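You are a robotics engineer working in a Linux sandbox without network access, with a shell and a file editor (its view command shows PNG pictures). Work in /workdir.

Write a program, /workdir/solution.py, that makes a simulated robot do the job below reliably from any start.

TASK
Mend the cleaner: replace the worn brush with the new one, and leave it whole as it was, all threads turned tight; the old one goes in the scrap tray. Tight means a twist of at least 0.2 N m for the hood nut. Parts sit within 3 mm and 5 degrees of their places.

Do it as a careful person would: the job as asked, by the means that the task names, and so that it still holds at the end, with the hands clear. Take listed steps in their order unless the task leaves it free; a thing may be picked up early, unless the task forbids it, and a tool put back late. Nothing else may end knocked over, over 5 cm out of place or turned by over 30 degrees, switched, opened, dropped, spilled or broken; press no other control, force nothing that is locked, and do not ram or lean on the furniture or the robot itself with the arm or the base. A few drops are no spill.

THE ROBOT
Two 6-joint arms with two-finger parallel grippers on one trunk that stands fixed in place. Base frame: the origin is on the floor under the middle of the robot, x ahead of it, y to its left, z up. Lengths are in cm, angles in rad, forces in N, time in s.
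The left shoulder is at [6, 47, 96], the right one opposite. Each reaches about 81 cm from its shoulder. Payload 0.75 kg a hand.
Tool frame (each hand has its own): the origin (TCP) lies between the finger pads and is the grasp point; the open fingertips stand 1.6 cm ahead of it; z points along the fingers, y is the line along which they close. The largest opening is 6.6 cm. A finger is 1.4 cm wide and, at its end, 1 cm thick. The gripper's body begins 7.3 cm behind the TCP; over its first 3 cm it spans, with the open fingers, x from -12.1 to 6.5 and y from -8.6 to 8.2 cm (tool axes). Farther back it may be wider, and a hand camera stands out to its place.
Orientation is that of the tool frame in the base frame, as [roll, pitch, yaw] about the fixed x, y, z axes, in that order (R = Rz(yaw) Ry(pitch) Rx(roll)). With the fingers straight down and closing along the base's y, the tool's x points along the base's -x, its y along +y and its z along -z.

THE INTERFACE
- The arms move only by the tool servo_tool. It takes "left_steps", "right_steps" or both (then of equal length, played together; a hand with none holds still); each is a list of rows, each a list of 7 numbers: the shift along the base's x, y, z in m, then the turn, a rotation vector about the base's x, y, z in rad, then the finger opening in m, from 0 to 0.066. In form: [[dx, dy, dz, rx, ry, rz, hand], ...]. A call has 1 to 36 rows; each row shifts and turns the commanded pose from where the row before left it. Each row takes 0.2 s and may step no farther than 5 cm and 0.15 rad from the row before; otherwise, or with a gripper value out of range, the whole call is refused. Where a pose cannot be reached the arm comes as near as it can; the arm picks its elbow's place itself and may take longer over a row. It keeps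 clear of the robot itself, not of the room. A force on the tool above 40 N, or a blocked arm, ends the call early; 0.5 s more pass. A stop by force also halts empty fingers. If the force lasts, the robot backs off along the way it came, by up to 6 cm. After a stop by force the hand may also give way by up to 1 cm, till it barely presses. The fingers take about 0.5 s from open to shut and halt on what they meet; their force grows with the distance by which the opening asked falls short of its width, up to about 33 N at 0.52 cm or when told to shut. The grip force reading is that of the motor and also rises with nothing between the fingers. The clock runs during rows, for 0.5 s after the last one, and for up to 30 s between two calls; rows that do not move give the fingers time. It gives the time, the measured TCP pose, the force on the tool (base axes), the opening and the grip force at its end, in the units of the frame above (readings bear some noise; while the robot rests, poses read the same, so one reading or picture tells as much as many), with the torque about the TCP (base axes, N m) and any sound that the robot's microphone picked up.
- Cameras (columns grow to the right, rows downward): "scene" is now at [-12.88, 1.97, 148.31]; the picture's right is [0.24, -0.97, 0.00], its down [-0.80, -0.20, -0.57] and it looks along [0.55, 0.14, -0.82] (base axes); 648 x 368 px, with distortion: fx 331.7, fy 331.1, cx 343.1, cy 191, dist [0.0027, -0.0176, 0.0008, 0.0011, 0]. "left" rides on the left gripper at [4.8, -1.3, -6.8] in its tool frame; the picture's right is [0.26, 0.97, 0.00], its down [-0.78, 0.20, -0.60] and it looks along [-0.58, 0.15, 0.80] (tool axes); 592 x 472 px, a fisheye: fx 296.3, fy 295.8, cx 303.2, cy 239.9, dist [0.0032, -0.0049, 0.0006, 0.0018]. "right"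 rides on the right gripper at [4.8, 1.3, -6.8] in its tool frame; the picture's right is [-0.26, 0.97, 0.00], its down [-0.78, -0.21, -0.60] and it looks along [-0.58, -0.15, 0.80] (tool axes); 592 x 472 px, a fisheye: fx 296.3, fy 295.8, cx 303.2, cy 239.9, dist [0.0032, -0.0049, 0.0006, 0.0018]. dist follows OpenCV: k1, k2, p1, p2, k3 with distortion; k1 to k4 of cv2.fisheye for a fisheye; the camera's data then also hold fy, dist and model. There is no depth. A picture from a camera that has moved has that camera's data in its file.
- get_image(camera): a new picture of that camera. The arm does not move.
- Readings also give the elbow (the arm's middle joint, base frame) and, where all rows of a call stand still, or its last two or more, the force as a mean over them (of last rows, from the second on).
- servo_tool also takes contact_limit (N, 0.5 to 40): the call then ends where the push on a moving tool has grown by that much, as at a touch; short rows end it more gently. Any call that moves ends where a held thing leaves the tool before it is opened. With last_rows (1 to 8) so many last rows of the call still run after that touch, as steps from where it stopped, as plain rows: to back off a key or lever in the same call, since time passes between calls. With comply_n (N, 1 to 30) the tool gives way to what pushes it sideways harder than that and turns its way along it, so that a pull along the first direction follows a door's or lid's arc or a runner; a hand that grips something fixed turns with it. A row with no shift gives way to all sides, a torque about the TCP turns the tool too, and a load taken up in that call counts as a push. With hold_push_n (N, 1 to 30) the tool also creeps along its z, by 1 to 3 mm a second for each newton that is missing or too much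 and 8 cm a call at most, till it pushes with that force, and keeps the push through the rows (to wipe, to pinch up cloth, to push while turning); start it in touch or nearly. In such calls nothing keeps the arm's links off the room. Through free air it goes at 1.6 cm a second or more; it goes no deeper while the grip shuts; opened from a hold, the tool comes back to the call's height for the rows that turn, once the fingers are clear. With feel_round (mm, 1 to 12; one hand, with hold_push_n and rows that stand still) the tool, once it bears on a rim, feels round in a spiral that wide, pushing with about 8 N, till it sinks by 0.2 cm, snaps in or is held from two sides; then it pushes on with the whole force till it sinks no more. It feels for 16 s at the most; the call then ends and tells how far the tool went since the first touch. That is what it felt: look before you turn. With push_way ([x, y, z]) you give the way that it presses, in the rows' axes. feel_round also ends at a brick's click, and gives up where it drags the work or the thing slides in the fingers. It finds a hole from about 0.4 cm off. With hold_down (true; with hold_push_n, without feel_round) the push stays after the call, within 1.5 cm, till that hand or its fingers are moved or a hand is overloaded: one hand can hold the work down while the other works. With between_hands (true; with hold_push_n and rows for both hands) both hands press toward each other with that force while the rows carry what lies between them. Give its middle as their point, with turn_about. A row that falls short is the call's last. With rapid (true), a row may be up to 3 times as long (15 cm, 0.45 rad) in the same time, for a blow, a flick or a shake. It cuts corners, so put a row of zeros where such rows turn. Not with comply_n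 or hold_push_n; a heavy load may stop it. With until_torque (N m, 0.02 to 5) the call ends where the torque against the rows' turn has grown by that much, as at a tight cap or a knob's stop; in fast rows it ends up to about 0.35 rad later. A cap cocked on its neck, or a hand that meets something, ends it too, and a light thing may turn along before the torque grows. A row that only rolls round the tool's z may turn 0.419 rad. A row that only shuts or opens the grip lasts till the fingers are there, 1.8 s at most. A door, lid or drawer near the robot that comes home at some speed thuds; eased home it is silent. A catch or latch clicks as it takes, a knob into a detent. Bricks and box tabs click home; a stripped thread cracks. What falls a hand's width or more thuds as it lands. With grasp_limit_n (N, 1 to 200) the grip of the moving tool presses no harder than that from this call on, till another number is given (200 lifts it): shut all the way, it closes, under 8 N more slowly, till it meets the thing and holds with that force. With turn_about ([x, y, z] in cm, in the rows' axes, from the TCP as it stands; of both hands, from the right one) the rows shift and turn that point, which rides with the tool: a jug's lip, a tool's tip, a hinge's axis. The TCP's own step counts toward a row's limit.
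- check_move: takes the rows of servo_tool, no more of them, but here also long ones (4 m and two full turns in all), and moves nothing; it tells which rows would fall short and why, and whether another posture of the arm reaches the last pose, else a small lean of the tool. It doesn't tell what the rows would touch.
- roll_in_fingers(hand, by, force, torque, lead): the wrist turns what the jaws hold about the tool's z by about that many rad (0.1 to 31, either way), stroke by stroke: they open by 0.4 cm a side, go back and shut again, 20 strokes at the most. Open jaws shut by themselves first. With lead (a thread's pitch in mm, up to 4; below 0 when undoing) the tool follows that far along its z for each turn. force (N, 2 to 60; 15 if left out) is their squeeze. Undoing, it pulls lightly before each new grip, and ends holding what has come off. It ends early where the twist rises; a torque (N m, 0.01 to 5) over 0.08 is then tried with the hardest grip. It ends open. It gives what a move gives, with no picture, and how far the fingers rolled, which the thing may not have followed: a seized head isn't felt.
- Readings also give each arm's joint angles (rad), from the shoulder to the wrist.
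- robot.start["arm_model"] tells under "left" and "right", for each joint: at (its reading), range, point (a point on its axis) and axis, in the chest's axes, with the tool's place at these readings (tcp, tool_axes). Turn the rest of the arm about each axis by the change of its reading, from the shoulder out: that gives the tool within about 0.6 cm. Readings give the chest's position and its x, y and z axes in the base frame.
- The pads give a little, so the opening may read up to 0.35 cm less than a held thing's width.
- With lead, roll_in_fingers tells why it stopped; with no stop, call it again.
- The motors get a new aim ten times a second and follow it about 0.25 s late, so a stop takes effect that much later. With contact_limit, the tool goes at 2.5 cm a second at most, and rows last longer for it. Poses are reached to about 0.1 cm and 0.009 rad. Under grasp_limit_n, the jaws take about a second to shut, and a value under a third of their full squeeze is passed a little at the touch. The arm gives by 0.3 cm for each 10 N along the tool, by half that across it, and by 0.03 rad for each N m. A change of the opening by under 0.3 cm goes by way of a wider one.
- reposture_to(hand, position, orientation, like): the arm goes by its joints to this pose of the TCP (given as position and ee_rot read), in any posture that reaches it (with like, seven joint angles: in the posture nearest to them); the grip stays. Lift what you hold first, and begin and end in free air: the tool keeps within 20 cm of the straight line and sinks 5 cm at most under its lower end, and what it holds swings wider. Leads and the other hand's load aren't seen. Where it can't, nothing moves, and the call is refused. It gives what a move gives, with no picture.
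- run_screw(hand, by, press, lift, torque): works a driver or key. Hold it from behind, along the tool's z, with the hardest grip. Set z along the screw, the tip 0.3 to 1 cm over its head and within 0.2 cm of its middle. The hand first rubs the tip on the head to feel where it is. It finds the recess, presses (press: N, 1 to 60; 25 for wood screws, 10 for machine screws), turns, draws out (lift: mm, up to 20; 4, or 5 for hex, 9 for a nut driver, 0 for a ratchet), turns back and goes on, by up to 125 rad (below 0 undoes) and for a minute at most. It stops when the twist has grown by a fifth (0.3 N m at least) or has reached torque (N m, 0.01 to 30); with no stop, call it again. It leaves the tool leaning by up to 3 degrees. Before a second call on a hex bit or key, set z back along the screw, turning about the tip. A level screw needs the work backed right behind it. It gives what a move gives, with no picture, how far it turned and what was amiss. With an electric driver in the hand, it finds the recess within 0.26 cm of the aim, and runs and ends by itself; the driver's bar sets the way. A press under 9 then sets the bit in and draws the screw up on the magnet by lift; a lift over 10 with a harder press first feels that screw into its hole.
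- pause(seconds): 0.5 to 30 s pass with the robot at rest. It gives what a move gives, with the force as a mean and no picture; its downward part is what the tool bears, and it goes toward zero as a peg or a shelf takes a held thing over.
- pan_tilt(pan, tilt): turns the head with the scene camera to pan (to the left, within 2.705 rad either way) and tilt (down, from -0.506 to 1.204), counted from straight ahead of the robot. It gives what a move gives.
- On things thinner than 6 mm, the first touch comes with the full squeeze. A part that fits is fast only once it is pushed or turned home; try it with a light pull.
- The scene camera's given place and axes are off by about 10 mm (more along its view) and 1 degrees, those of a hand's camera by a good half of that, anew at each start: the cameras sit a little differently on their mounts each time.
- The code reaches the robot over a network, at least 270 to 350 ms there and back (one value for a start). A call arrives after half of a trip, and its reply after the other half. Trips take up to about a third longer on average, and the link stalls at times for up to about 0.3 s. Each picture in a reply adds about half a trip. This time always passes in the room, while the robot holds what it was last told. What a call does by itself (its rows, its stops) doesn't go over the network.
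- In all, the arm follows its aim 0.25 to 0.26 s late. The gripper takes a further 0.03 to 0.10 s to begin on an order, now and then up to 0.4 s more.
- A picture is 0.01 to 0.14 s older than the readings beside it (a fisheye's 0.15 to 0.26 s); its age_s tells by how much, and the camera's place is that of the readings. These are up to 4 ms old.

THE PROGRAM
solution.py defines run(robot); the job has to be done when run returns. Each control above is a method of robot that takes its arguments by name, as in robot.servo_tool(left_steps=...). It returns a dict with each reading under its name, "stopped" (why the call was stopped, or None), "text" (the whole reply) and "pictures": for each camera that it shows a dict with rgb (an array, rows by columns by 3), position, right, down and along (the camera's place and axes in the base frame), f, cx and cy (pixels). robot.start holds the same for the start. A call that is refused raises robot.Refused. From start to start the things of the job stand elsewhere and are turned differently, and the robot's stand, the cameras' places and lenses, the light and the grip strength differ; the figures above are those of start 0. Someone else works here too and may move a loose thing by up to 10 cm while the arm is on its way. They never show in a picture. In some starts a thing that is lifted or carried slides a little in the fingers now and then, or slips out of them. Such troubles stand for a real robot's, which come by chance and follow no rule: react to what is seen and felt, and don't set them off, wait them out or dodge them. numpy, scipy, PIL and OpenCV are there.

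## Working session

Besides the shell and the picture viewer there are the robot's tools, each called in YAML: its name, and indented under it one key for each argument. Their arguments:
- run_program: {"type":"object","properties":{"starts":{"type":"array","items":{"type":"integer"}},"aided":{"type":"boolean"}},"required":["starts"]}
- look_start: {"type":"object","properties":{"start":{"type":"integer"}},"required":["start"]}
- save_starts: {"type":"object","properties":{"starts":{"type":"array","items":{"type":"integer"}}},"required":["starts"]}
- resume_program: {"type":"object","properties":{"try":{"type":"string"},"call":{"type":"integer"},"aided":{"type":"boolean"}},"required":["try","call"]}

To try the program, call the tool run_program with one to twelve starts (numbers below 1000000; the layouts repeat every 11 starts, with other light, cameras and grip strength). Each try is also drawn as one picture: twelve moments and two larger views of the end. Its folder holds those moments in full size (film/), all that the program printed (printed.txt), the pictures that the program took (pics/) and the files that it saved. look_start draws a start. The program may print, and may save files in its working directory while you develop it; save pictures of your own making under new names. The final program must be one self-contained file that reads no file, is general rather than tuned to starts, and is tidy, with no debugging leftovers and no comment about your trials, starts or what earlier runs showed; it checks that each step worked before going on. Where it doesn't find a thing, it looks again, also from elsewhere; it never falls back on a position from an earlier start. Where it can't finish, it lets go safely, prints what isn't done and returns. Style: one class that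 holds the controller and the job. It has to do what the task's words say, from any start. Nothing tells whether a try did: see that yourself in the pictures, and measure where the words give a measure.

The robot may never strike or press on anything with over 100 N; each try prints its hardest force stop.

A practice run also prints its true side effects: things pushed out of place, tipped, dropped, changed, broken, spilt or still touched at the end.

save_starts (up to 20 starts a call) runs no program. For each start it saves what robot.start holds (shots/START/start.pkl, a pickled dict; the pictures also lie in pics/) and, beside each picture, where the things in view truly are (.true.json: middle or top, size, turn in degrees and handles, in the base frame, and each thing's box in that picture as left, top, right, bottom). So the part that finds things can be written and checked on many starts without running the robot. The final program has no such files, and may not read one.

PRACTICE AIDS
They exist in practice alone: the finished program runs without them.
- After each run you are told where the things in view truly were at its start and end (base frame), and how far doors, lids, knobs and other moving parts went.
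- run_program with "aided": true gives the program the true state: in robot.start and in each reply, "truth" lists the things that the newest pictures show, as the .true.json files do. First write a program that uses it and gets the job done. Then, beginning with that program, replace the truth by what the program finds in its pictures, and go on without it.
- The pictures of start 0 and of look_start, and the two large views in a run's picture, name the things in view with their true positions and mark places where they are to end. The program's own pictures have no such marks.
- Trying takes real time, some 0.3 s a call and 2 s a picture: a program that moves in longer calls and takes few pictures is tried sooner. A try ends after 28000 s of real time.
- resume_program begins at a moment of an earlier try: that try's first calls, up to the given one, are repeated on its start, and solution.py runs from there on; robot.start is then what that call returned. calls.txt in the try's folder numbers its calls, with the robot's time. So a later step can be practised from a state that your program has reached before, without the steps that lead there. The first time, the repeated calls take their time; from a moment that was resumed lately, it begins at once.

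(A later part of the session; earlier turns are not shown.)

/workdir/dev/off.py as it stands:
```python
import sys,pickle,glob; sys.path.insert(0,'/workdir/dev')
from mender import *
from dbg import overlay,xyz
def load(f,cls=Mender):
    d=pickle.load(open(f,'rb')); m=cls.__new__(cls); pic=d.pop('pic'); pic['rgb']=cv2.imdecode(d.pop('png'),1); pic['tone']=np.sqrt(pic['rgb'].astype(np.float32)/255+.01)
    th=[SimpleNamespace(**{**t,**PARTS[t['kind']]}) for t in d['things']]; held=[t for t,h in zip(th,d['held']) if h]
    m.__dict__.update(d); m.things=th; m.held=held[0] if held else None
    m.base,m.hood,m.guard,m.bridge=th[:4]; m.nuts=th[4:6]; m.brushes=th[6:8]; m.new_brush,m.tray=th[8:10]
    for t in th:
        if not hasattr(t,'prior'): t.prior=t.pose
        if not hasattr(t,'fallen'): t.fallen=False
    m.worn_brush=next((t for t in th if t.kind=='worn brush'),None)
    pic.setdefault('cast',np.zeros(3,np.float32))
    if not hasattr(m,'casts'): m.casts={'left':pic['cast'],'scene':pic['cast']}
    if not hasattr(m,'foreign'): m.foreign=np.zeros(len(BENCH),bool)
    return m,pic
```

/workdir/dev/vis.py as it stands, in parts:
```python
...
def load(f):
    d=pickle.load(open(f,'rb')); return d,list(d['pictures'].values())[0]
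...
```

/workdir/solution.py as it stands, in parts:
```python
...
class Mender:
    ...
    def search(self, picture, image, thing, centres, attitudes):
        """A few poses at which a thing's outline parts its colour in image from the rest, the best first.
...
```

View /workdir/runs/059_start316/film.png

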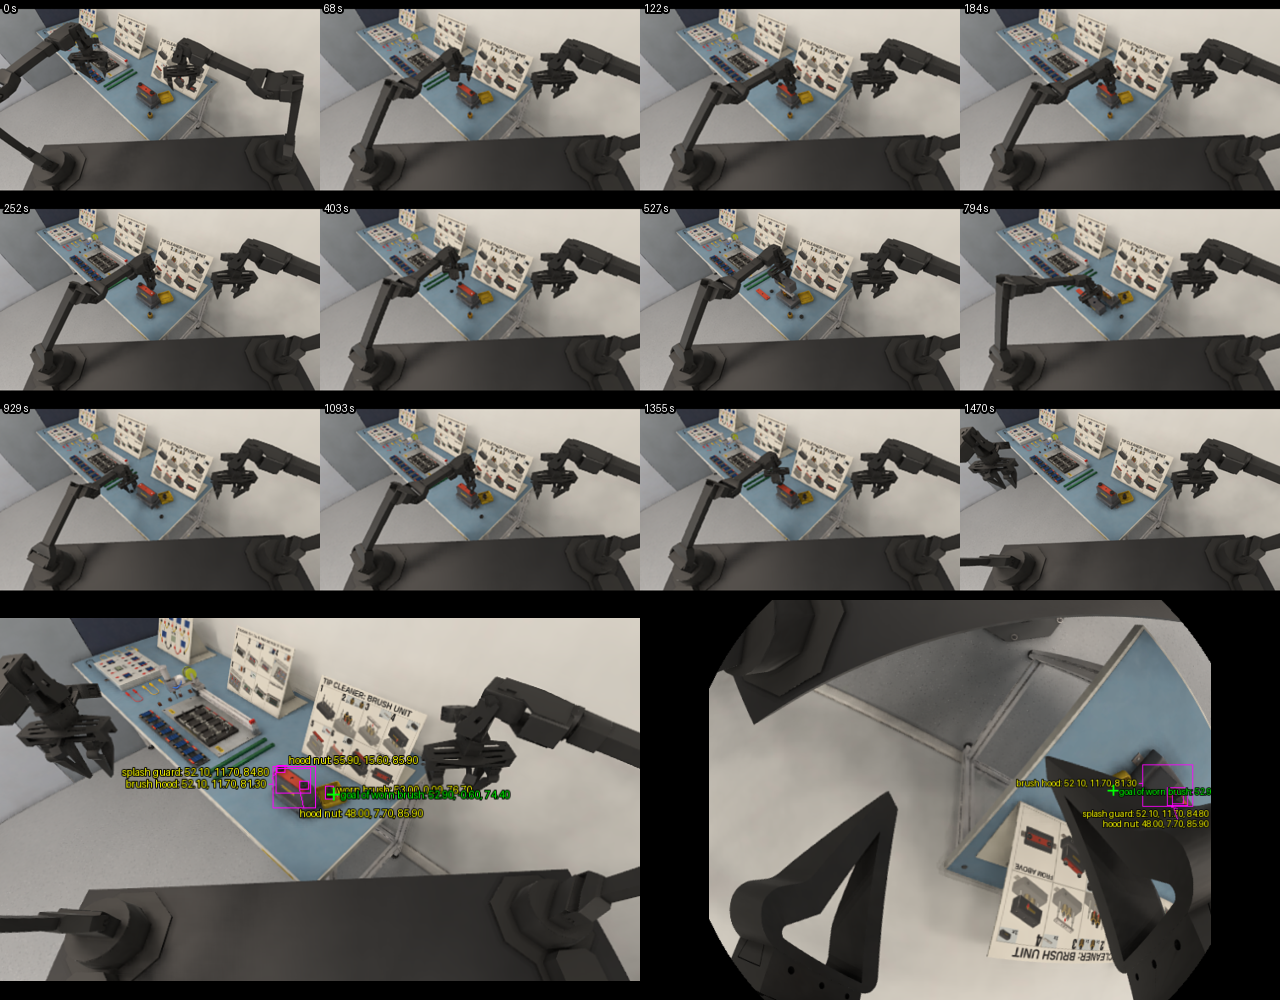

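View /workdir/runs/059_start313/film.png

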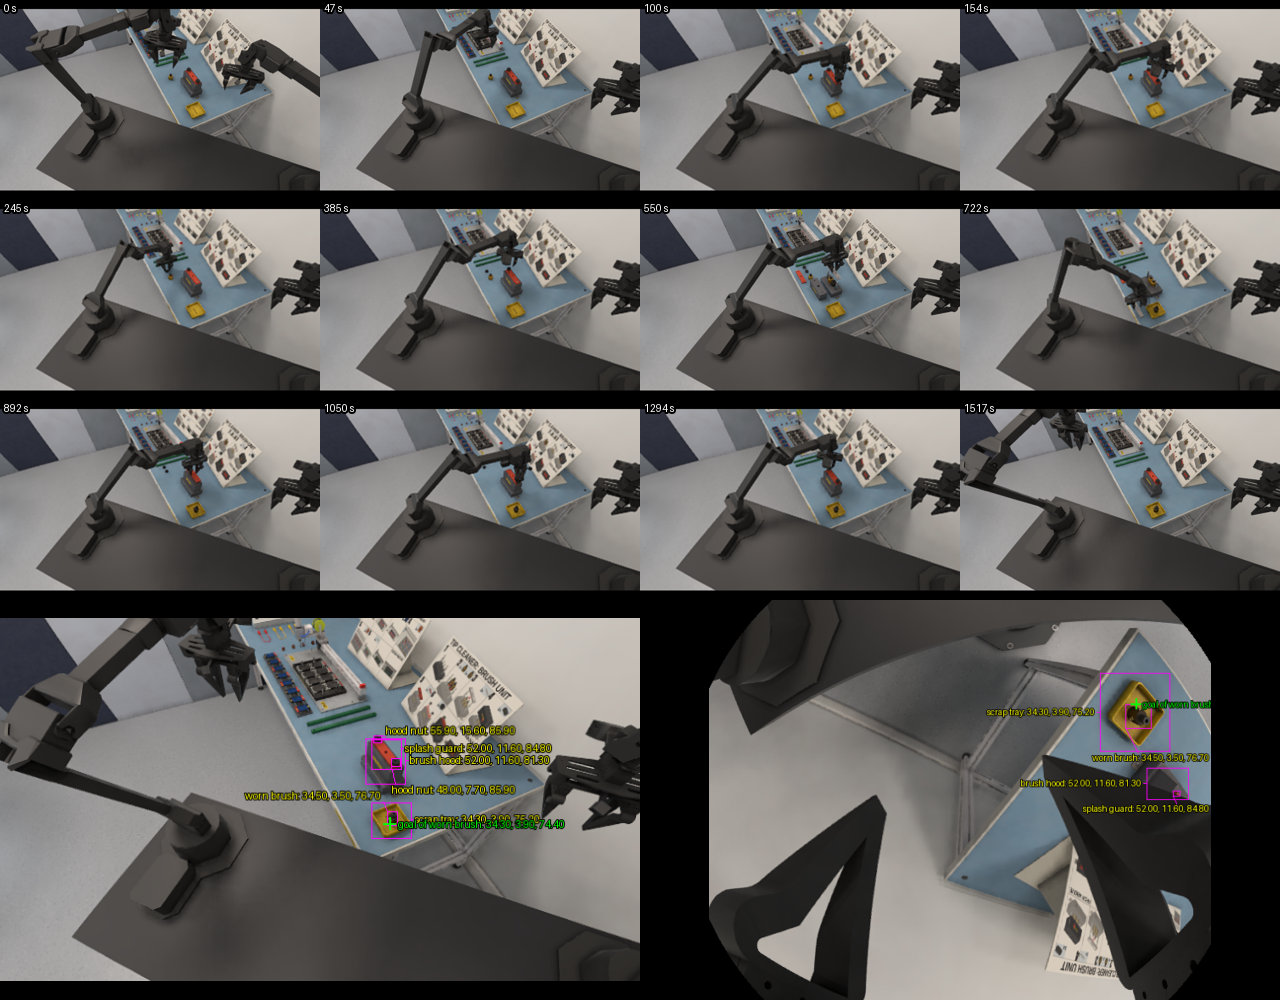

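```bash
cd /workdir; awk '$2>800 && $2<1060' runs/059_start316/calls.txt | tr '\n' ';'; echo; ls runs/059_start316/pics/*.png | wc -l; ls runs/059_start316/pics/*.png | xargs -n1 basename | tr '\n' ' '; echo; cat runs/059_start316/pics/019_left.json | head -c 700; cat dev/mont.py; cat dev/replay.py | head -40
```

```text
343 801.9 s servo_tool;344 802.2 s get_image;345 806.3 s servo_tool;346 807.8 s servo_tool;347 808.2 s get_image;348 810.9 s servo_tool;349 811.3 s get_image;350 815.1 s servo_tool;351 815.4 s get_image;352 818.2 s servo_tool;353 818.6 s get_image;354 821.4 s servo_tool;355 821.7 s get_image;356 824.5 s servo_tool;357 824.9 s get_image;358 827.7 s servo_tool;359 828.0 s get_image;360 830.7 s servo_tool;361 831.1 s get_image;362 833.7 s servo_tool;363 834.1 s get_image;364 837.1 s servo_tool;365 839.8 s servo_tool;366 840.2 s get_image;367 841.8 s servo_tool;368 843.1 s servo_tool;369 846.2 s servo_tool;370 847.4 s servo_tool;371 850.9 s servo_tool;372 851.3 s get_image;373 854.0 s servo_tool;374 857.3 s servo_tool;375 857.6 s get_image;376 859.8 s servo_tool;377 860.9 s servo_tool;378 864.8 s servo_tool;379 867.0 s servo_tool;380 867.4 s get_image;381 871.4 s servo_tool;382 871.8 s get_image;383 875.2 s servo_tool;384 878.5 s servo_tool;385 878.9 s get_image;386 881.6 s servo_tool;387 883.9 s servo_tool;388 886.1 s servo_tool;389 890.4 s servo_tool;390 890.8 s get_image;391 894.7 s servo_tool;392 896.2 s servo_tool;393 896.6 s get_image;394 899.7 s servo_tool;395 900.1 s get_image;396 903.2 s servo_tool;397 905.9 s servo_tool;398 906.2 s get_image;399 907.9 s servo_tool;400 909.2 s servo_tool;401 912.2 s servo_tool;402 913.4 s servo_tool;403 916.5 s servo_tool;404 916.9 s get_image;405 920.1 s servo_tool;406 923.2 s servo_tool;407 923.6 s get_image;408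 926.4 s servo_tool;409 928.9 s servo_tool;410 931.2 s servo_tool;411 935.3 s servo_tool;412 935.7 s get_image;413 938.5 s servo_tool;414 943.1 s servo_tool;415 945.4 s servo_tool;416 947.0 s servo_tool;417 947.3 s get_image;418 950.3 s servo_tool;419 950.7 s get_image;420 954.1 s servo_tool;421 959.4 s servo_tool;422 961.3 s servo_tool;423 962.6 s servo_tool;424 963.8 s servo_tool;425 965.1 s servo_tool;426 967.6 s servo_tool;427 973.0 s servo_tool;428 973.3 s get_image;429 976.5 s servo_tool;430 978.7 s servo_tool;431 980.0 s servo_tool;432 986.1 s servo_tool;433 987.4 s servo_tool;434 988.6 s servo_tool;435 991.1 s servo_tool;436 996.4 s servo_tool;437 996.8 s get_image;438 999.8 s servo_tool;439 1002.1 s servo_tool;440 1003.4 s servo_tool;441 1009.7 s servo_tool;442 1010.9 s servo_tool;443 1012.2 s servo_tool;444 1014.7 s servo_tool;445 1020.0 s servo_tool;446 1020.3 s get_image;447 1023.4 s servo_tool;448 1025.8 s servo_tool;449 1028.0 s servo_tool;450 1029.3 s servo_tool;451 1035.4 s servo_tool;452 1036.7 s servo_tool;453 1037.9 s servo_tool;454 1040.4 s servo_tool;455 1045.7 s servo_tool;456 1046.1 s get_image;457 1049.0 s servo_tool;458 1051.3 s servo_tool;459 1053.6 s servo_tool;460 1054.9 s servo_tool;
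138
000_left.png 000_right.png 000_scene.png 004_left.png 007_left.png 009_left.png 011_left.png 013_scene.png 016_left.png 019_left.png 022_left.png 025_left.png 027_scene.png 032_left.png 044_left.png 055_left.png 065_left.png 076_left.png 085_left.png 097_left.png 109_left.png 116_left.png 117_scene.png 120_left.png 126_left.png 130_left.png 139_left.png 148_left.png 158_left.png 167_left.png 179_left.png 188_left.png 202_left.png 208_left.png 209_scene.png 212_left.png 217_left.png 222_left.png 227_left.png 228_scene.png 232_left.png 237_left.png 242_left.png 247_left.png 248_scene.png 252_left.png 257_left.png 262_left.png 269_left.png 270_scene.png 274_left.png 279_left.png 281_left.png 286_left.png 291_left.png 293_left.png 297_left.png 303_left.png 306_left.png 309_left.png 314_left.png 318_left.png 320_left.png 322_left.png 324_left.png 326_left.png 328_left.png 330_left.png 332_left.png 336_left.png 343_left.png 346_left.png 351_left.png 355_left.png 358_left.png 360_left.png 362_left.png 364_left.png 366_left.png 369_left.png 375_left.png 378_left.png 385_left.png 388_left.png 390_left.png 392_left.png 394_left.png 396_left.png 398_left.png 400_left.png 402_left.png 404_left.png 408_left.png 414_left.png 417_left.png 422_left.png 424_left.png 427_left.png 433_left.png 436_left.png 438_left.png 441_left.png 447_left.png 450_left.png 456_left.png 461_left.png 463_left.png 472_left.png 482_left.png 491_left.png 502_left.png 512_left.png 521_left.png 529_left.png 567_left.png 570_left.png 575_left.png 579_left.png 581_left.png 583_left.png 585_left.png 587_left.png 594_left.png 596_left.png 598_left.png 600_left.png 602_left.png 604_left.png 606_left.png 608_left.png 618_left.png 628_left.png 636_left.png 646_left.png 656_left.png 664_left.png 674_left.png 709_scene.png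 
{"position": [52.85, 5.1, 99.88], "right": [-0.7961, -0.6044, -0.0307], "down": [-0.5307, 0.6731, 0.515], "along": [-0.2907, 0.4263, -0.8566], "f": 296.3, "cx": 303.2, "cy": 239.9, "fy": 295.8, "dist": [0.0032, -0.0049, 0.0006, 0.0018], "model": "fisheye", "age_s": 0.154}import sys
from PIL import Image, ImageDraw
# mont.py out cols scale rot files...
out,cols,sc,rot=sys.argv[1],int(sys.argv[2]),float(sys.argv[3]),int(sys.argv[4])
ims=[]
for f in sys.argv[5:]:
    crop=None
    if ':' in f: f,c=f.split(':'); crop=tuple(map(int,c.split(',')))
    import glob; f=sorted(glob.glob(f))[0]
    im=Image.open(f).convert('RGB')
    if crop: im=im.crop(crop)
    im=im.resize((int(im.width*sc),int(im.height*sc)),Image.LANCZOS).rotate(rot,expand=True)
    ImageDraw.Draw(im).text((3,3),f.split('/')[-1],fill=(255,255,0))
    ims.append(im)
W=max(i.width for i in ims);H=max(i.height for i in ims)
m=Image.new('RGB',(W*cols,H*((len(ims)+cols-1)//cols)))
for k,i in enumerate(ims): m.paste(i,((k%cols)*W,(k//cols)*H))
m.save(out)
import sys,re,os; os.environ['OMP_NUM_THREADS']='1'
from off import *
def replay(run,first=21,last=9999,cls=Mender,show=lambda n:False):
    L=open(f'/workdir/runs/{run}/log.txt').read().split('\n'); out=[]; st=None
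    for i,l in enumerate(L):
        g=re.match(r'\[ *(\d+) .*look m=',l)
        if not g or not first<=int(g[1])<=last: continue
        n=int(g[1]); m,pic=load(f'/workdir/runs/{run}/ov/{n:04d}.pkl',cls)
        if st: m.__dict__.update(st)
        pic['pose']=m.hand@m.mount; h=m.hand; m.look(picture=pic)
        st={k:getattr(m,k) for k in('offsets','stand','flange','doubt','last_seen_from')}
        seat=m.held is not None and 'push' in L[i-1]+L[i-2] and m.held.kind!='nut' and m.world_pose(m.held)[2,3]<m.held.seat+1 and norm(m.world_pose(m.held)[:2,3])<3
        if seat: print(run,n,m.held.kind,'m=%.2f'%pic['match'],'seat err',(m.world_pose(m.held)[:3,3]-[m.held.home[0,3],0,m.held.seat]).round(2))
        elif show(n): print(n,'m=%.2f'%pic['match'],between(h,m.hand)[:3].round(2),m.held and xyz(m.world_pose(m.held)))
if __name__=='__main__':
    for r in sys.argv[1:]: replay(r,230,400)
```

```bash
cd /workdir; awk '$1>505 && $1<575' runs/059_start316/calls.txt | tr '\n' ';'; cd runs/059_start316/pics; python /workdir/dev/mont.py /tmp/m.png 4 0.62 0 570_left.png 575_left.png 579_left.png 581_left.png 583_left.png 585_left.png 587_left.png 594_left.png 596_left.png 598_left.png 606_left.png 608_left.png; for n in 575 579 581 583 585 587 594 596 598 600 602 604 606 608; do python -c "
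import json;d=json.load(open('${n}_left.json'));print($n,d['position'],d['along'])"; done
```

```text
506 1148.3 s servo_tool;507 1149.5 s servo_tool;508 1150.8 s servo_tool;509 1152.1 s servo_tool;510 1153.3 s servo_tool;511 1154.6 s servo_tool;512 1155.8 s servo_tool;513 1157.1 s servo_tool;514 1158.4 s servo_tool;515 1159.7 s servo_tool;516 1160.7 s servo_tool;517 1163.3 s servo_tool;518 1168.3 s servo_tool;519 1168.6 s get_image;520 1172.8 s servo_tool;521 1175.9 s servo_tool;522 1176.2 s get_image;523 1179.1 s servo_tool;524 1181.4 s servo_tool;525 1183.6 s servo_tool;526 1187.8 s servo_tool;527 1188.2 s get_image;528 1192.6 s servo_tool;529 1194.8 s servo_tool;530 1196.4 s servo_tool;531 1196.8 s get_image;532 1199.9 s servo_tool;533 1200.3 s get_image;534 1203.1 s servo_tool;535 1203.5 s get_image;536 1206.3 s servo_tool;537 1206.7 s get_image;538 1209.7 s servo_tool;539 1210.0 s get_image;540 1212.8 s servo_tool;541 1214.0 s servo_tool;542 1216.6 s servo_tool;543 1218.9 s servo_tool;544 1220.0 s servo_tool;545 1220.3 s get_image;546 1223.3 s servo_tool;547 1223.7 s get_image;548 1226.6 s servo_tool;549 1227.0 s get_image;550 1229.8 s servo_tool;551 1230.1 s get_image;552 1233.0 s servo_tool;553 1233.3 s get_image;554 1236.2 s servo_tool;555 1236.5 s get_image;556 1239.5 s servo_tool;557 1239.9 s get_image;558 1242.8 s servo_tool;559 1243.2 s get_image;560 1246.2 s servo_tool;561 1249.0 s servo_tool;562 1254.3 s servo_tool;563 1256.2 s servo_tool;564 1257.5 s servo_tool;565 1258.7 s servo_tool;566 1260.0 s servo_tool;567 1262.5 s servo_tool;568 1267.8 s servo_tool;569 1268.1 s get_image;570 1271.2 s servo_tool;571 1273.4 s servo_tool;572 1274.7 s servo_tool;573 1281.8 s servo_tool;574 1283.1 s servo_tool;575 [35.55, -2.37, 97.12] [0.1802, 0.56, -0.8086]
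579 [58.16, 11.87, 97.0] [-0.2973, 0.4528, -0.8406]
581 [58.45, 11.68, 95.54] [-0.3043, 0.4609, -0.8337]
583 [58.33, 11.7, 95.46] [-0.3037, 0.4652, -0.8314]
585 [58.37, 11.72, 95.75] [-0.3004, 0.4601, -0.8355]
587 [58.32, 11.88, 95.45] [-0.3084, 0.4614, -0.8318]
594 [58.22, 11.98, 97.67] [-0.295, 0.4501, -0.8429]
596 [58.42, 11.57, 95.19] [-0.3043, 0.4654, -0.8312]
598 [58.3, 11.69, 94.74] [-0.3044, 0.4629, -0.8325]
600 [58.31, 11.71, 95.45] [-0.3002, 0.4664, -0.8321]
602 [58.44, 11.59, 95.97] [-0.2986, 0.4555, -0.8387]
604 [58.49, 11.83, 95.47] [-0.3031, 0.463, -0.8329]
606 [58.43, 11.68, 95.23] [-0.3043, 0.4643, -0.8317]
608 [58.23, 11.76, 95.49] [-0.3023, 0.4651, -0.8321]
```

View /tmp/m.png

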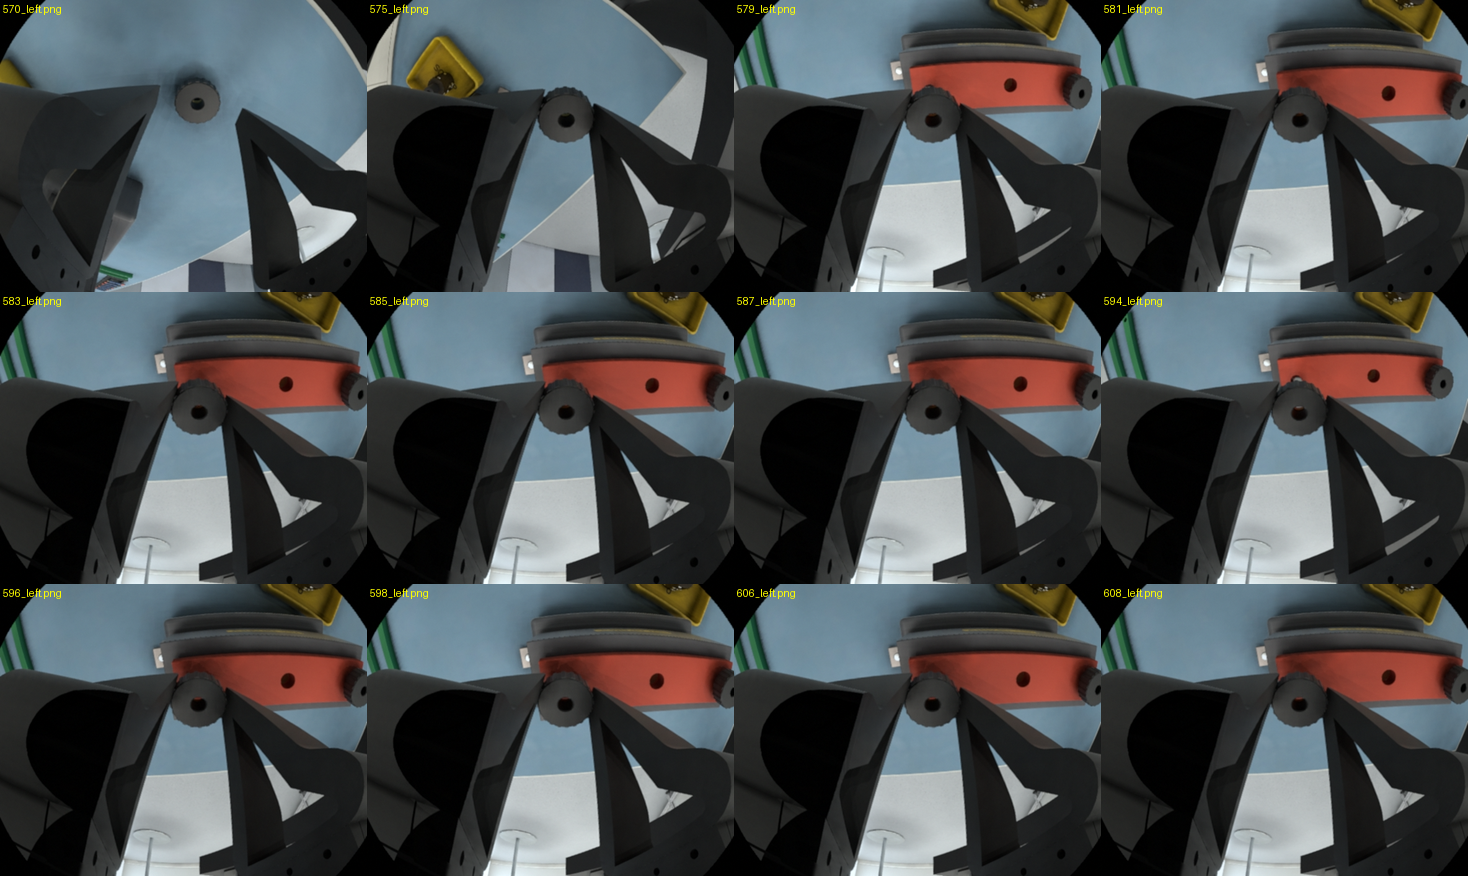

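```bash
cd /workdir; awk '$1>530' runs/059_start313/calls.txt | awk '{printf "%s %s %s; ", $1,$2,substr($4,1,3)}'; echo; ls runs/059_start313/pics/*.png | xargs -n1 basename | tail -32 | tr '\n' ' '; echo; for f in runs/05[78]*/log.txt; do grep -A40 "> start_thread" $f | grep -B1 " roll " | grep push | sed 's/.*err/err/' ; done | cut -c1-120
```

```text
531 1166.7 get; 532 1170.4 ser; 533 1173.0 ser; 534 1176.1 ser; 535 1176.4 get; 536 1179.4 ser; 537 1181.7 ser; 538 1184.2 ser; 539 1188.4 ser; 540 1188.7 get; 541 1191.4 ser; 542 1196.5 ser; 543 1198.0 ser; 544 1198.3 get; 545 1201.7 ser; 546 1202.0 get; 547 1205.3 ser; 548 1205.7 get; 549 1208.9 ser; 550 1209.3 get; 551 1212.9 ser; 552 1218.2 ser; 553 1220.3 ser; 554 1222.8 ser; 555 1228.1 ser; 556 1229.2 ser; 557 1229.5 get; 558 1232.8 ser; 559 1233.2 get; 560 1236.3 ser; 561 1236.7 get; 562 1239.9 ser; 563 1245.2 ser; 564 1247.0 ser; 565 1249.5 ser; 566 1254.9 ser; 567 1256.0 ser; 568 1256.4 get; 569 1259.5 ser; 570 1259.9 get; 571 1263.3 ser; 572 1268.4 ser; 573 1270.2 ser; 574 1271.6 ser; 575 1272.8 ser; 576 1274.1 ser; 577 1276.6 ser; 578 1281.9 ser; 579 1282.2 get; 580 1285.3 ser; 581 1286.6 ser; 582 1294.0 ser; 583 1295.3 ser; 584 1296.5 ser; 585 1299.0 ser; 586 1304.3 ser; 587 1304.7 get; 588 1307.7 ser; 589 1309.0 ser; 590 1316.1 ser; 591 1317.4 ser; 592 1318.7 ser; 593 1321.2 ser; 594 1326.6 ser; 595 1327.0 get; 596 1330.2 ser; 597 1331.5 ser; 598 1339.0 ser; 599 1340.2 ser; 600 1341.5 ser; 601 1344.0 ser; 602 1349.4 ser; 603 1351.7 ser; 604 1352.1 get; 605 1355.1 ser; 606 1356.4 ser; 607 1364.5 ser; 608 1365.8 ser; 609 1367.2 ser; 610 1369.7 ser; 611 1375.0 ser; 612 1375.3 get; 613 1378.4 ser; 614 1379.7 ser; 615 1387.5 ser; 616 1388.7 ser; 617 1390.0 ser; 618 1392.5 ser; 619 1397.8 ser; 620 1398.2 get; 621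 1401.2 ser; 622 1402.4 ser; 623 1409.4 ser; 624 1410.7 ser; 625 1412.0 ser; 626 1414.5 ser; 627 1420.0 ser; 628 1420.3 get; 629 1423.4 ser; 630 1424.6 ser; 631 1426.1 ser; 632 1427.6 ser; 633 1429.2 ser; 634 1430.6 ser; 635 1431.8 ser; 636 1433.1 ser; 637 1434.4 ser; 638 1435.8 ser; 639 1437.1 ser; 640 1438.3 ser; 641 1439.5 ser; 642 1440.8 ser; 643 1442.3 ser; 644 1443.6 ser; 645 1444.8 ser; 646 1446.1 ser; 647 1447.6 ser; 648 1448.8 ser; 649 1450.1 ser; 650 1451.3 ser; 651 1452.7 ser; 652 1453.9 ser; 653 1455.4 ser; 654 1456.9 ser; 655 1458.3 ser; 656 1459.6 ser; 657 1460.8 ser; 658 1463.3 ser; 659 1468.6 ser; 660 1469.0 get; 661 1472.1 ser; 662 1473.4 ser; 663 1474.9 ser; 664 1476.4 ser; 665 1477.6 ser; 666 1478.8 ser; 667 1480.1 ser; 668 1481.4 ser; 669 1482.7 ser; 670 1484.0 ser; 671 1485.3 ser; 672 1486.5 ser; 673 1487.8 ser; 674 1489.1 ser; 675 1490.3 ser; 676 1491.6 ser; 677 1492.9 ser; 678 1494.2 ser; 679 1495.5 ser; 680 1496.8 ser; 681 1498.0 ser; 682 1499.3 ser; 683 1500.5 ser; 684 1501.8 ser; 685 1503.0 ser; 686 1504.3 ser; 687 1506.9 ser; 688 1511.3 ser; 689 1511.6 get; 690 1513.3 ser; 691 1514.3 ser; 692 1516.7 rep; 
479_left.png 481_left.png 483_left.png 485_left.png 494_left.png 504_left.png 512_left.png 521_left.png 531_left.png 540_left.png 549_left.png 584_left.png 588_left.png 593_left.png 597_left.png 599_left.png 601_left.png 603_left.png 611_left.png 613_left.png 615_left.png 622_left.png 624_left.png 633_left.png 642_left.png 650_left.png 659_left.png 668_left.png 676_left.png 684_left.png 717_left.png 746_scene.png 
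```

```bash
cd /workdir; cat > /tmp/probe.py <<'EOF'
import numpy as np
from scipy.spatial.transform import Rotation
def run(robot):
    def show(tag, r):
        z = Rotation.from_euler("xyz", r["left_ee_rot"]).as_matrix()[:, 2]
        print(tag, "roll %.3f" % r["left_joint angles"][6], "twist %.3f" % -np.dot(r["left_moment"], z), "gap", r["left_finger_gap"], "z", r["left_position"][2])
        return z
    z = show("as left by the program", robot.start)
    for i in range(3):
        show("on", robot.servo_tool(left_steps=[[0, 0, 0, *(0.03 * z).tolist(), 0.0]]))
    show("opened", robot.servo_tool(left_steps=[[0, 0, 0, 0, 0, 0, 0.041]]))
    for i in range(4):
        show("free", robot.servo_tool(left_steps=[[0, 0, 0, *(0.04 * z).tolist(), 0.041]]))
EOF
cmp solution.py dev/single_v10.py && cp /tmp/probe.py solution.py
```

```text
(no output)
```

resume_program:
  try: "059_start313"
  call: 684

```text
start 313: the program ran to its end; ended at 1493 s after 8 calls; force stops 0; side effects: bu hood is still touched; picture: runs/060_start313/film.png
truly, at the start (base frame, cm): new brush middle [54.9, 27.6, 76.3], turned 62.0 degrees; brush hood middle [52.0, 11.7, 81.3], turned -135.0 degrees; splash guard middle [52.0, 11.7, 84.8], turned -135.0 degrees; hood nut middle [55.9, 15.6, 85.9], turned -135.0 degrees; hood nut middle [48.0, 7.7, 85.9], turned -135.0 degrees; scrap top [34.3, 3.9, 74.4], turned -135.0 degrees; scrap tray middle [34.3, 3.9, 75.2], turned -135.0 degrees
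truly, at the end (base frame, cm): new brush middle [50.7, 10.5, 80.7], turned 94.0 degrees; brush hood middle [52.5, 11.6, 82.4], turned -146.0 degrees; splash guard middle [51.9, 4.8, 80.4], turned 125.0 degrees; hood nut middle [57.5, 8.0, 74.7], turned -66.0 degrees; hood nut middle [45.1, -0.2, 74.7], turned -47.0 degrees; worn brush middle [34.3, 3.5, 76.7], turned -158.0 degrees; scrap top [34.3, 3.9, 74.4], turned -135.0 degrees; scrap tray middle [34.3, 3.9, 75.2], turned -135.0 degrees; hold-down bar middle [73.2, 32.9, 74.6], turned -46.0 degrees; leaflet middle [82.4, -5.1, 87.3], turned -145.0 degrees; hold-down bar middle [76.7, 36.4, 74.6], turned -45.0 degrees; red-ended solar panel middle [74.6, 52.0, 75.5], turned -45.0 degrees
as left by the program roll 0.019 twist 0.014 gap 0.02 z 87.98
on roll -0.012 twist 0.035 gap 0.02 z 87.96
on roll -0.038 twist 0.010 gap 0.02 z 87.95
on roll -0.065 twist 0.037 gap 0.02 z 88.01
opened roll -0.072 twist 0.043 gap 4.03 z 88.09
free roll -0.110 twist 0.041 gap 4.05 z 88.08
free roll -0.145 twist 0.110 gap 4.05 z 88.02
free roll -0.185 twist 0.111 gap 4.02 z 88.03
free roll -0.230 twist 0.085 gap 4.01 z 88.03
```

```bash
cd /workdir; cp dev/single_v10.py solution.py
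```

```text
(no output)
```

```bash
cd /workdir; cmp solution.py dev/single_v10.py && echo restored; python - <<'EOF'
import glob,re,numpy as np
rows=[];F=[]
for f in sorted(glob.glob('runs/*/log.txt')):
    if int(f[5:8])<28: continue
    t=open(f).read()
    for blk in re.split(r'== step \d+',t):
        if '> start_thread' not in blk or '> tighten' not in blk: continue
        st,ti=blk.split('> start_thread',1)[1].split('> tighten',1)
        n=len(re.findall(r'\] +pull ',st))
        tw=[float(x) for x in re.findall(r'twist (-?[\d.]+)',ti)]
        strokes=len(re.findall(r'fingers 0 ',ti))
        tr=re.findall(r'TRUE hood nut (.*)',ti)
        rows.append((f[5:-8],n,strokes,tw[-4:],tr[-1] if tr else ''))
        L=st.split('\n')
        for a,b in zip(L,L[1:]):
            if ' push ' in a and ' roll ' in b:
                m=re.search(r'err \[(.*?)\].* F \[(.*?)\]',a); F.append((np.array(m[1].split(),float)[2],np.linalg.norm(np.array(m[2].split(),float))))
print(len(rows),'nuts;',sum(r[1]>1 for r in rows),'with more than one start')
for r in rows:
    if r[1]>1: print(r)
pk=np.array([max(r[3]) for r in rows if r[3]]); print('peak twist quantiles',np.quantile(pk,[0,.02,.1,.5,.9,1]).round(2))
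F=np.array(F); print('push err',np.quantile(F[:,0],[0,.05,.5,.95,1]).round(2),'force',np.quantile(F[:,1],[0,.05,.5,.9,.95,.99,1]).round(1))
EOF
grep -l "passed its limit" runs/*/log.txt runs/*/printed.txt | tr '\n' ' '
```

```text
restored
94 nuts; 5 with more than one start
('041_start165', 2, 7, [0.31, 0.47, 0.43, 0.5], '[(27.01, 14.85, 0.7, 51.0, 0), (-5.59, 0.07, 11.9, 86.0, 0)]')
('041_start172', 2, 7, [0.31, 0.33, 0.37, 0.39], '[(-21.85, 8.84, 0.7, 101.0, 0), (-5.59, 0.07, 11.9, 151.0, 0)]')
('043_start179', 2, 7, [0.36, 0.32, 0.4, 0.39], '')
('043_start179', 5, 26, [0.01, -0.04, -0.05, -0.03], '[(6.36, -7.78, 0.7, 46.0, 0), (-5.59, 0.07, 11.9, 97.0, 0)]')
('057_start310', 2, 7, [0.36, 0.38, 0.35, 0.35], '[(14.92, 3.89, 0.7, 72.0, 0), (-5.66, -0.0, 11.9, 100.0, 0)]')
peak twist quantiles [0.01 0.27 0.34 0.4  0.46 0.57]
push err [0.71 0.71 0.76 0.8  0.8 ] force [6.4 6.4 6.5 6.6 6.7 6.7 6.7]
runs/023_start7/log.txt runs/024_start8/log.txt runs/025_start102/log.txt runs/025_start106/log.txt runs/026_start120/log.txt runs/027_start132/log.txt runs/027_start134/log.txt runs/028_start129/log.txt runs/030_start142/log.txt runs/030_start159/log.txt runs/037_start151/log.txt runs/041_start165/log.txt runs/041_start170/log.txt runs/043_start178/log.txt runs/053_start30/log.txt runs/054_start8/log.txt runs/023_start7/printed.txt runs/024_start8/printed.txt runs/025_start102/printed.txt runs/025_start106/printed.txt runs/026_start120/printed.txt runs/027_start132/printed.txt runs/027_start134/printed.txt runs/028_start129/printed.txt runs/030_start142/printed.txt runs/030_start159/printed.txt runs/037_start151/printed.txt runs/041_start170/printed.txt runs/043_start178/printed.txt runs/053_start30/printed.txt runs/054_start8/printed.txt runs/059_start316/printed.txt 
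```

```bash
cd /workdir; grep -A16 "> start_thread" runs/058_start114/log.txt | cut -c1-200 | head -40; python - <<'EOF'
import glob,re,numpy as np
F=[]
for f in sorted(glob.glob('runs/*/log.txt')):
    if int(f[5:8])<28: continue
    L=[l for l in open(f).read().split('\n') if 'TRUE' not in l and '!!' not in l]
    for i,(a,b) in enumerate(zip(L,L[1:])):
        if ' push ' in a and ' roll -2.5' in b:
            m=re.search(r'err \[(.*?)\].* F \[(.*?)\]',a); v=np.array(m[2].split(),float)
            pull=next((l for l in L[i:i+4] if ' pull ' in l),'')
            F.append((np.array(m[1].split(),float)[2],np.linalg.norm(v),v[2],'True' in pull))
F=np.array(F); print(len(F)); q=[0,.05,.5,.9,.95,.99,1]
for i,n in enumerate(['err','|F|','Fz']): print(n,np.quantile(F[:,i],q).round(2))
print(F[F[:,3]>0].round(2))
EOF
for r in 041_start165 041_start170 043_start178 053_start30 054_start8 037_start151; do echo == $r; grep -B3 -A1 "passed its limit" runs/$r/log.txt | cut -c1-190 | head -6; done
```

```text
[ 393  884.8] > start_thread nut
[ 394  890.7]   move 17 [  -5.62   -0.05   16.73 -125.15    0.8 ] err [-0.03  0.03  0.07] dq [ -0.48   5.47 -12.79   3.09  12.23   1.98] F [-5.7  4.1 -2.2] gap 2.4
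[ 395  893.0]   move 3 [  -5.62   -0.05   16.73 -125.15    0.8 ] err [ 0.05 -0.01 -0.14] dq [-0.48  5.47 -5.79 -0.91  3.23 -3.02] F [ 11.1 -10.4   1.2] gap 2.4
[ 396  894.0]   fingers 0 (200,) 2.35 32.1 [  -5.62   -0.07   16.5  -125.29    0.68]
[ 396  894.0]   > align
[ 397  894.0]     look m=0.74 hand [  -5.54   -0.13   16.65 -125.57    0.87] corr [ 0.08 -0.06  0.15] 0.4deg held m=0.81 [-0.11  0.02  2.18] [-1.13  0.25] at [-5.5  -0.05 14.47 54.43  2.03]
[ 398  897.4]     move 4 [  -5.66   -0.12   14.68 -125.16    0.66] err [ 0.02 -0.01  0.36] dq [-1.91 -4.08 -4.17  4.6   4.91 -4.89] F [-11.6  11.2  -1.9] gap 2.35
[ 399  897.4]     look m=0.82 hand [  -5.68   -0.13   15.1  -125.43    0.33] corr [-0.04  0.    0.07] 0.1deg held m=0.80 [-0.09  0.02  2.16] [-1.53  0.34] at [-5.63 -0.04 12.94 54.57  1.27]
[ 400  900.5]     move 3 [  -5.66   -0.11   14.66 -125.17    0.81] err [0.02 0.05 0.32] dq [-1.97 -5.76  0.24  4.7   4.51 -4.64] F [-11.3  11.4  -3.2] gap 2.35
[ 401  900.5]     look m=0.76 hand [  -5.66   -0.06   15.   -125.36    0.59] corr [-0.02 -0.    0.01] 0.1deg held m=0.82 [-0.09  0.02  2.17] [-1.43  0.33] at [-5.61  0.05 12.83 54.65  0.93]
[ 402  903.8]     move 3 [  -5.66   -0.11   14.67 -125.17    0.77] err [ 0.02 -0.09  0.54] dq [-1.13 -6.01 -6.63  2.2   4.44 -3.54] F [-13.7  14.3  -2.4] gap 2.35
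[ 403  903.8]     look m=0.82 hand [  -5.64   -0.18   15.19 -125.32    0.51] corr [-0.    0.01 -0.02] 0.1deg held m=0.85 [-0.1   0.02  2.17] [-1.43  0.34] at [-5.58 -0.08 13.02 54.68  1.28]
[ 404  907.1]     move 3 [  -5.66   -0.11   14.67 -125.17    0.76] err [ 0.02 -0.06 -0.05] dq [ -0.78   6.19 -10.21   1.29   4.82  -1.53] F [ 2.1 -2.8  0.1] gap 2.35
[ 405  907.1]     look m=0.75 hand [  -5.66   -0.17   14.63 -125.25    0.76] corr [-0.01 -0.    0.01] 0.1deg held m=0.89 [-0.1   0.02  2.17] [-1.33  0.36] at [-5.59 -0.06 12.46 54.76  0.76]
[ 406  910.9]   push 5 [  -5.66   -0.14   13.22 -125.17    1.37] err [-0.13 -0.04  0.92] dq [  2.23 -14.27  -3.08   0.2    7.35   3.49] F [-9.8  9.5  3.2] gap 2.37
[ 407  910.9]      TRUE hood nut [(21.71, 10.68, 0.7, 77.0, 0), (-5.66, -0.0, 12.4, -155.0, 0)]
[ 407  916.1]   roll -2.5 {} ->-2.491 [ -5.6   -0.18  13.92 -51.51   1.24] twist 0.03 gap 2.35
--
[ 508 1134.7] > start_thread nut
[ 509 1140.3]   move 15 [   5.6     0.15   16.59 -114.64    3.9 ] err [-0.07  0.11 -0.49] dq [-0.75 -0.02 16.11  4.38 -9.55 -0.26] F [ 17.1 -11.6   2.2] gap 2.39
[ 510 1141.8]   fingers 0 (200,) 2.34 31.2 [   5.52    0.29   16.03 -114.6     3.4 ]
[ 510 1141.8]   > align
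[ 511 1141.8]     look m=0.79 hand [   5.59    0.27   16.06 -114.3     3.55] corr [ 0.07 -0.02  0.03] 0.3deg held m=0.82 [0.02 0.02 1.99] [-0.61  0.39] at [ 5.59  0.14 14.08 65.68  4.28]
[ 512 1145.3]     move 4 [   5.61    0.1    14.49 -114.6     2.65] err [-0.02  0.02  0.02] dq [-0.68 -1.04  1.18  2.82  0.18 -2.1 ] F [ 8.3 -5.9  1.1] gap 2.34
[ 513 1145.3]     look m=0.82 hand [   5.6     0.13   14.48 -114.62    2.62] corr [ 0.01  0.02 -0.03] 0.1deg held m=0.86 [0.02 0.02 1.98] [-0.85  0.33] at [ 5.58  0.03 12.5  65.36  3.51]
[ 514 1148.9]   push 5 [   5.61    0.08   13.03 -114.59    1.9 ] err [0.06 0.04 0.76] dq [ -2.26  -7.43 -10.94   3.46  15.68   2.15] F [-20.5  12.6  -0.3] gap 2.34
[ 515 1148.9]      TRUE hood nut [(5.52, -0.0, 12.4, -145.0, 0), (-5.66, -0.0, 11.9, 106.0, 0)]
[ 515 1153.9]   roll -2.5 {} ->-2.494 [  5.63   0.11  13.66 -40.07   2.13] twist 0.03 gap 2.39
[ 516 1153.9]      TRUE hood nut [(5.52, -0.0, 12.4, -146.0, 0), (-5.66, -0.0, 11.9, 106.0, 0)]
[ 517 1156.9]   pull False rise -0.01 F [18.1, -12.4, 4.2]
[ 519 1159.4]   fingers 4.1 () 4.05 0.1 [  5.51   0.07  13.66 -40.2    2.37]
[ 519 1159.4] > tighten nut
[ 520 1161.8]   push 4 [  5.51   0.1   16.22 -40.15   3.76] err [ 0.02  0.06 -0.81] dq [-2.96  9.27  9.09  6.91 -8.97 -4.44] F [ 21.7 -14.4  -0.5] gap 4.05
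[ 521 1167.1]   move 18 [   5.6     0.1    16.22 -114.31    3.79] err [ 0.2  -0.06  0.56] dq [ -4.57   0.31 -18.99   4.48  12.93  -1.63] F [-14.5   8.6  -2.8] gap 4.05
[ 522 1169.3]   move 3 [   5.6     0.1    16.22 -114.31    3.79] err [0.08 0.04 0.13] dq [-1.57  0.31 -4.99  0.48  5.93 -1.63] F [ 0.1 -0.6 -0.7] gap 4.05
102
err [0.01 0.59 0.74 0.86 0.9  0.92 0.99]
|F| [ 3.56  5.52 12.63 21.23 23.98 25.9  26.2 ]
Fz [-3.6  -2.    7.    9.9  10.39 11.39 11.6 ]
[[ 8.900e-01  9.280e+00  3.100e+00  1.000e+00]
 [ 9.200e-01  1.986e+01  7.600e+00  1.000e+00]
 [ 8.000e-01  6.670e+00  6.600e+00  1.000e+00]
 [ 3.000e-02  1.082e+01 -3.200e+00  1.000e+00]
 [ 1.800e-01  3.560e+00  1.000e-01  1.000e+00]
 [ 7.000e-02  4.700e+00 -1.700e+00  1.000e+00]
 [ 1.000e-02  1.321e+01 -3.100e+00  1.000e+00]
 [ 9.900e-01  2.217e+01  1.010e+01  1.000e+00]]
== 041_start165
[ 409  923.5]     move 3 [  -5.59   -0.02   14.62 -120.31    1.43] err [-0.05  0.01 -0.  ] dq [ 0.89 -3.31  6.06 -0.15 -6.05  3.12] F [-3.7  3.1 -3.3] gap 2.4
[ 410  923.5]     look m=0.89 hand [  -5.62   -0.02   14.63 -120.18    1.23] corr [ 0.01 -0.02  0.01] 0.1deg held m=0.91 [0.05 0.01 2.12] [-1.44  0.15] at [-5.64 -0.02 12.51 59.82  0.25]
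[ 411  927.5]   push 5 [  -5.59   -0.02   13.17 -120.31    1.45] err [-0.   -0.29  0.89] dq [  0.6  -13.78  -5.54   0.39  -0.99   0.2 ] F [-6.8  5.5  3.1] gap 2.4
[ 412  927.5]   !! servo_tool stopped in row 10 (left hand): the force on the tool passed its limit at 40 N (the readings are from after the stop); the commanded pose is now the measured one
[ 412  927.5]      TRUE hood nut [(27.01, 14.85, 0.7, 51.0, 0), (-5.59, 0.07, 12.5, 30.0, 0)]
== 041_start170
[ 282  682.3]     move 3 [  -1.32    0.19   15.52 -179.94    3.02] err [ 0.07 -0.04 -0.22] dq [ -1.23  10.47 -13.01   0.22   7.26  -0.15] F [-10.6   8.6  -4.3] gap 1.39
[ 283  682.3]     look m=0.81 hand [  -1.27    0.14   15.32 -179.88    2.76] corr [-0.03 -0.01  0.02] 0.0deg held m=0.78 [0.51 0.06 5.11] [-0.73  0.05] at [-1.68 -0.02 10.21  0.09  2.61]
[ 284  685.8]   push 5 [  -1.31    0.13   14.12 -179.95    2.34] err [ 0.04 -0.05  0.48] dq [-0.17 -4.65 -6.76 -1.17  6.   -1.48] F [ 7.4 -4.7  6.8] gap 1.39
[ 285  685.8]   !! servo_tool stopped in row 12 (left hand): the force on the tool passed its limit at 41 N (the readings are from after the stop); the commanded pose is now the measured one
[ 285  689.0]   push 14 [  -1.29   -0.04    9.02 -179.99    0.82] err [ 0.04 -0.05  5.44] dq [ -0.14 -86.96 -11.76  -1.13  56.12 -11.36] F [ 9.5 -8.4  7.5] gap 1.42
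[ 285  689.0] MISHAP stopped in row 12 (left hand): the force on the tool passed its limit at 41 N (the readings are from after the stop); the commanded pose is now the measured one
== 043_start178
[ 239  588.5]   try hood astray m=0.86 [-0.2  -0.73  5.99 -0.11 26.15]
[ 239  588.5]   spot hood True astray m=0.86 [-0.2  -0.73  5.99 -0.11 26.15]
[ 240  591.9]   move 3 [  0.14   1.74  14.66 179.89  26.15] err [-0.07  0.04 -0.05] dq [ 2.14  0.45 -0.08 -4.74  2.34  9.59] F [-1.7  1.4 -0.9] gap 6.59
[ 241  591.9]   !! servo_tool stopped in row 7 (left hand): the force on the tool passed its limit at 50 N (the readings are from after the stop); the commanded pose is now the measured one 
[ 241  591.9]      TRUE fitted brush [(1.63, -0.07, 6.7, -1.0, 0)]
[ 241  591.9]      TRUE brush hood [(-0.14, 0.71, 8.6, 0.0, 26)]
== 053_start30
[ 269  621.6]    TRUE brush hood [(2.9, 7.28, 2.6, 0.0, 90)]
[ 269  624.8] push 4 [ 1.1   9.69  5.77 90.01  0.07] err [ 0.03  1.24 -0.  ] dq [ -3.84 -10.65  20.86  -3.62  31.54  -7.49] F [-15.7  12.1   9.2] gap 4.02
[ 270  624.8] look m=0.72 hand [ 1.14 10.92  5.78 89.67  2.26] corr [ 0.01 -0.02  0.01] 0.1deg
[ 271  624.8] !! servo_tool stopped in row 4 (left hand): the force on the tool passed its limit at 40 N (the readings are from after the stop); the commanded pose is now the measured one []
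[ 271  627.3] push 4 [ 1.11  8.67  5.03 89.99  0.14] err [0.11 2.3  0.41] dq [ -9.37 -38.92  59.53  -3.59  36.13 -13.04] F [ 6.7 -5.4  2.7] gap 4.0
--
== 054_start8
[ 367 1158.2]   spot hood True astray m=0.86 [ 1.03 12.01  2.67 90.37 89.98]
[ 368 1161.9]   move 3 [ 0.63 15.09  7.56  0.37  0.69] err [ 0.12  0.05 -0.03] dq [-4.77  2.65 -3.5   5.08  6.14 -4.5 ] F [ 0.6  0.  -1.3] gap 6.62
[ 369 1164.3]   move 4 [ 0.63 15.06  5.21  0.37  0.69] err [ 0.14 -0.1   1.62] dq [ -2.91 -33.39  -8.04   0.41  36.72  -2.17] F [-7.2  4.9 27.4] gap 6.58
[ 370 1164.3]   !! servo_tool stopped in row 7 (left hand): the force on the tool passed its limit at 40 N (the readings are from after the stop); the commanded pose is now the measured one 
[ 370 1164.3]      TRUE brush hood [(0.99, 15.27, 2.6, -180.0, 90)]
[ 370 1166.4]   move 4 [ 0.63 15.06  5.21  0.37  0.69] err [ 0.17 -0.07  1.68] dq [ -2.91 -36.39  -5.04  -1.59  34.72   2.83] F [-2.9  1.4  5.9] gap 6.57
== 037_start151
[ 172  468.5]   spot tray True bench m=0.84 [ -7.68  -8.99  -0.1  -25.52   0.21]
[ 172  468.5]   spot brush True bench m=0.85 [-9.88  9.05  0.   30.    0.01]
[ 172  468.5]   > put_down
[ 173  468.5]     !! servo_tool stopped in row 13 (left hand): the force on the tool passed its limit at 40 N (the readings are from after the stop); the commanded pose is now the measured o
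[ 173  474.4]     move 27 [-15.12   4.    16.42  -0.17  43.82] err [20.73 -3.29 -1.94] dq [-719.56 -299.44  521.65 1132.65 -851.37   87.98] F [ 5.3 -2.1  1. ] gap 2.38
[ 173  474.4] MISHAP stopped in row 13 (left hand): the force on the tool passed its limit at 40 N (the readings are from after the stop); the commanded pose is now the measured one
```

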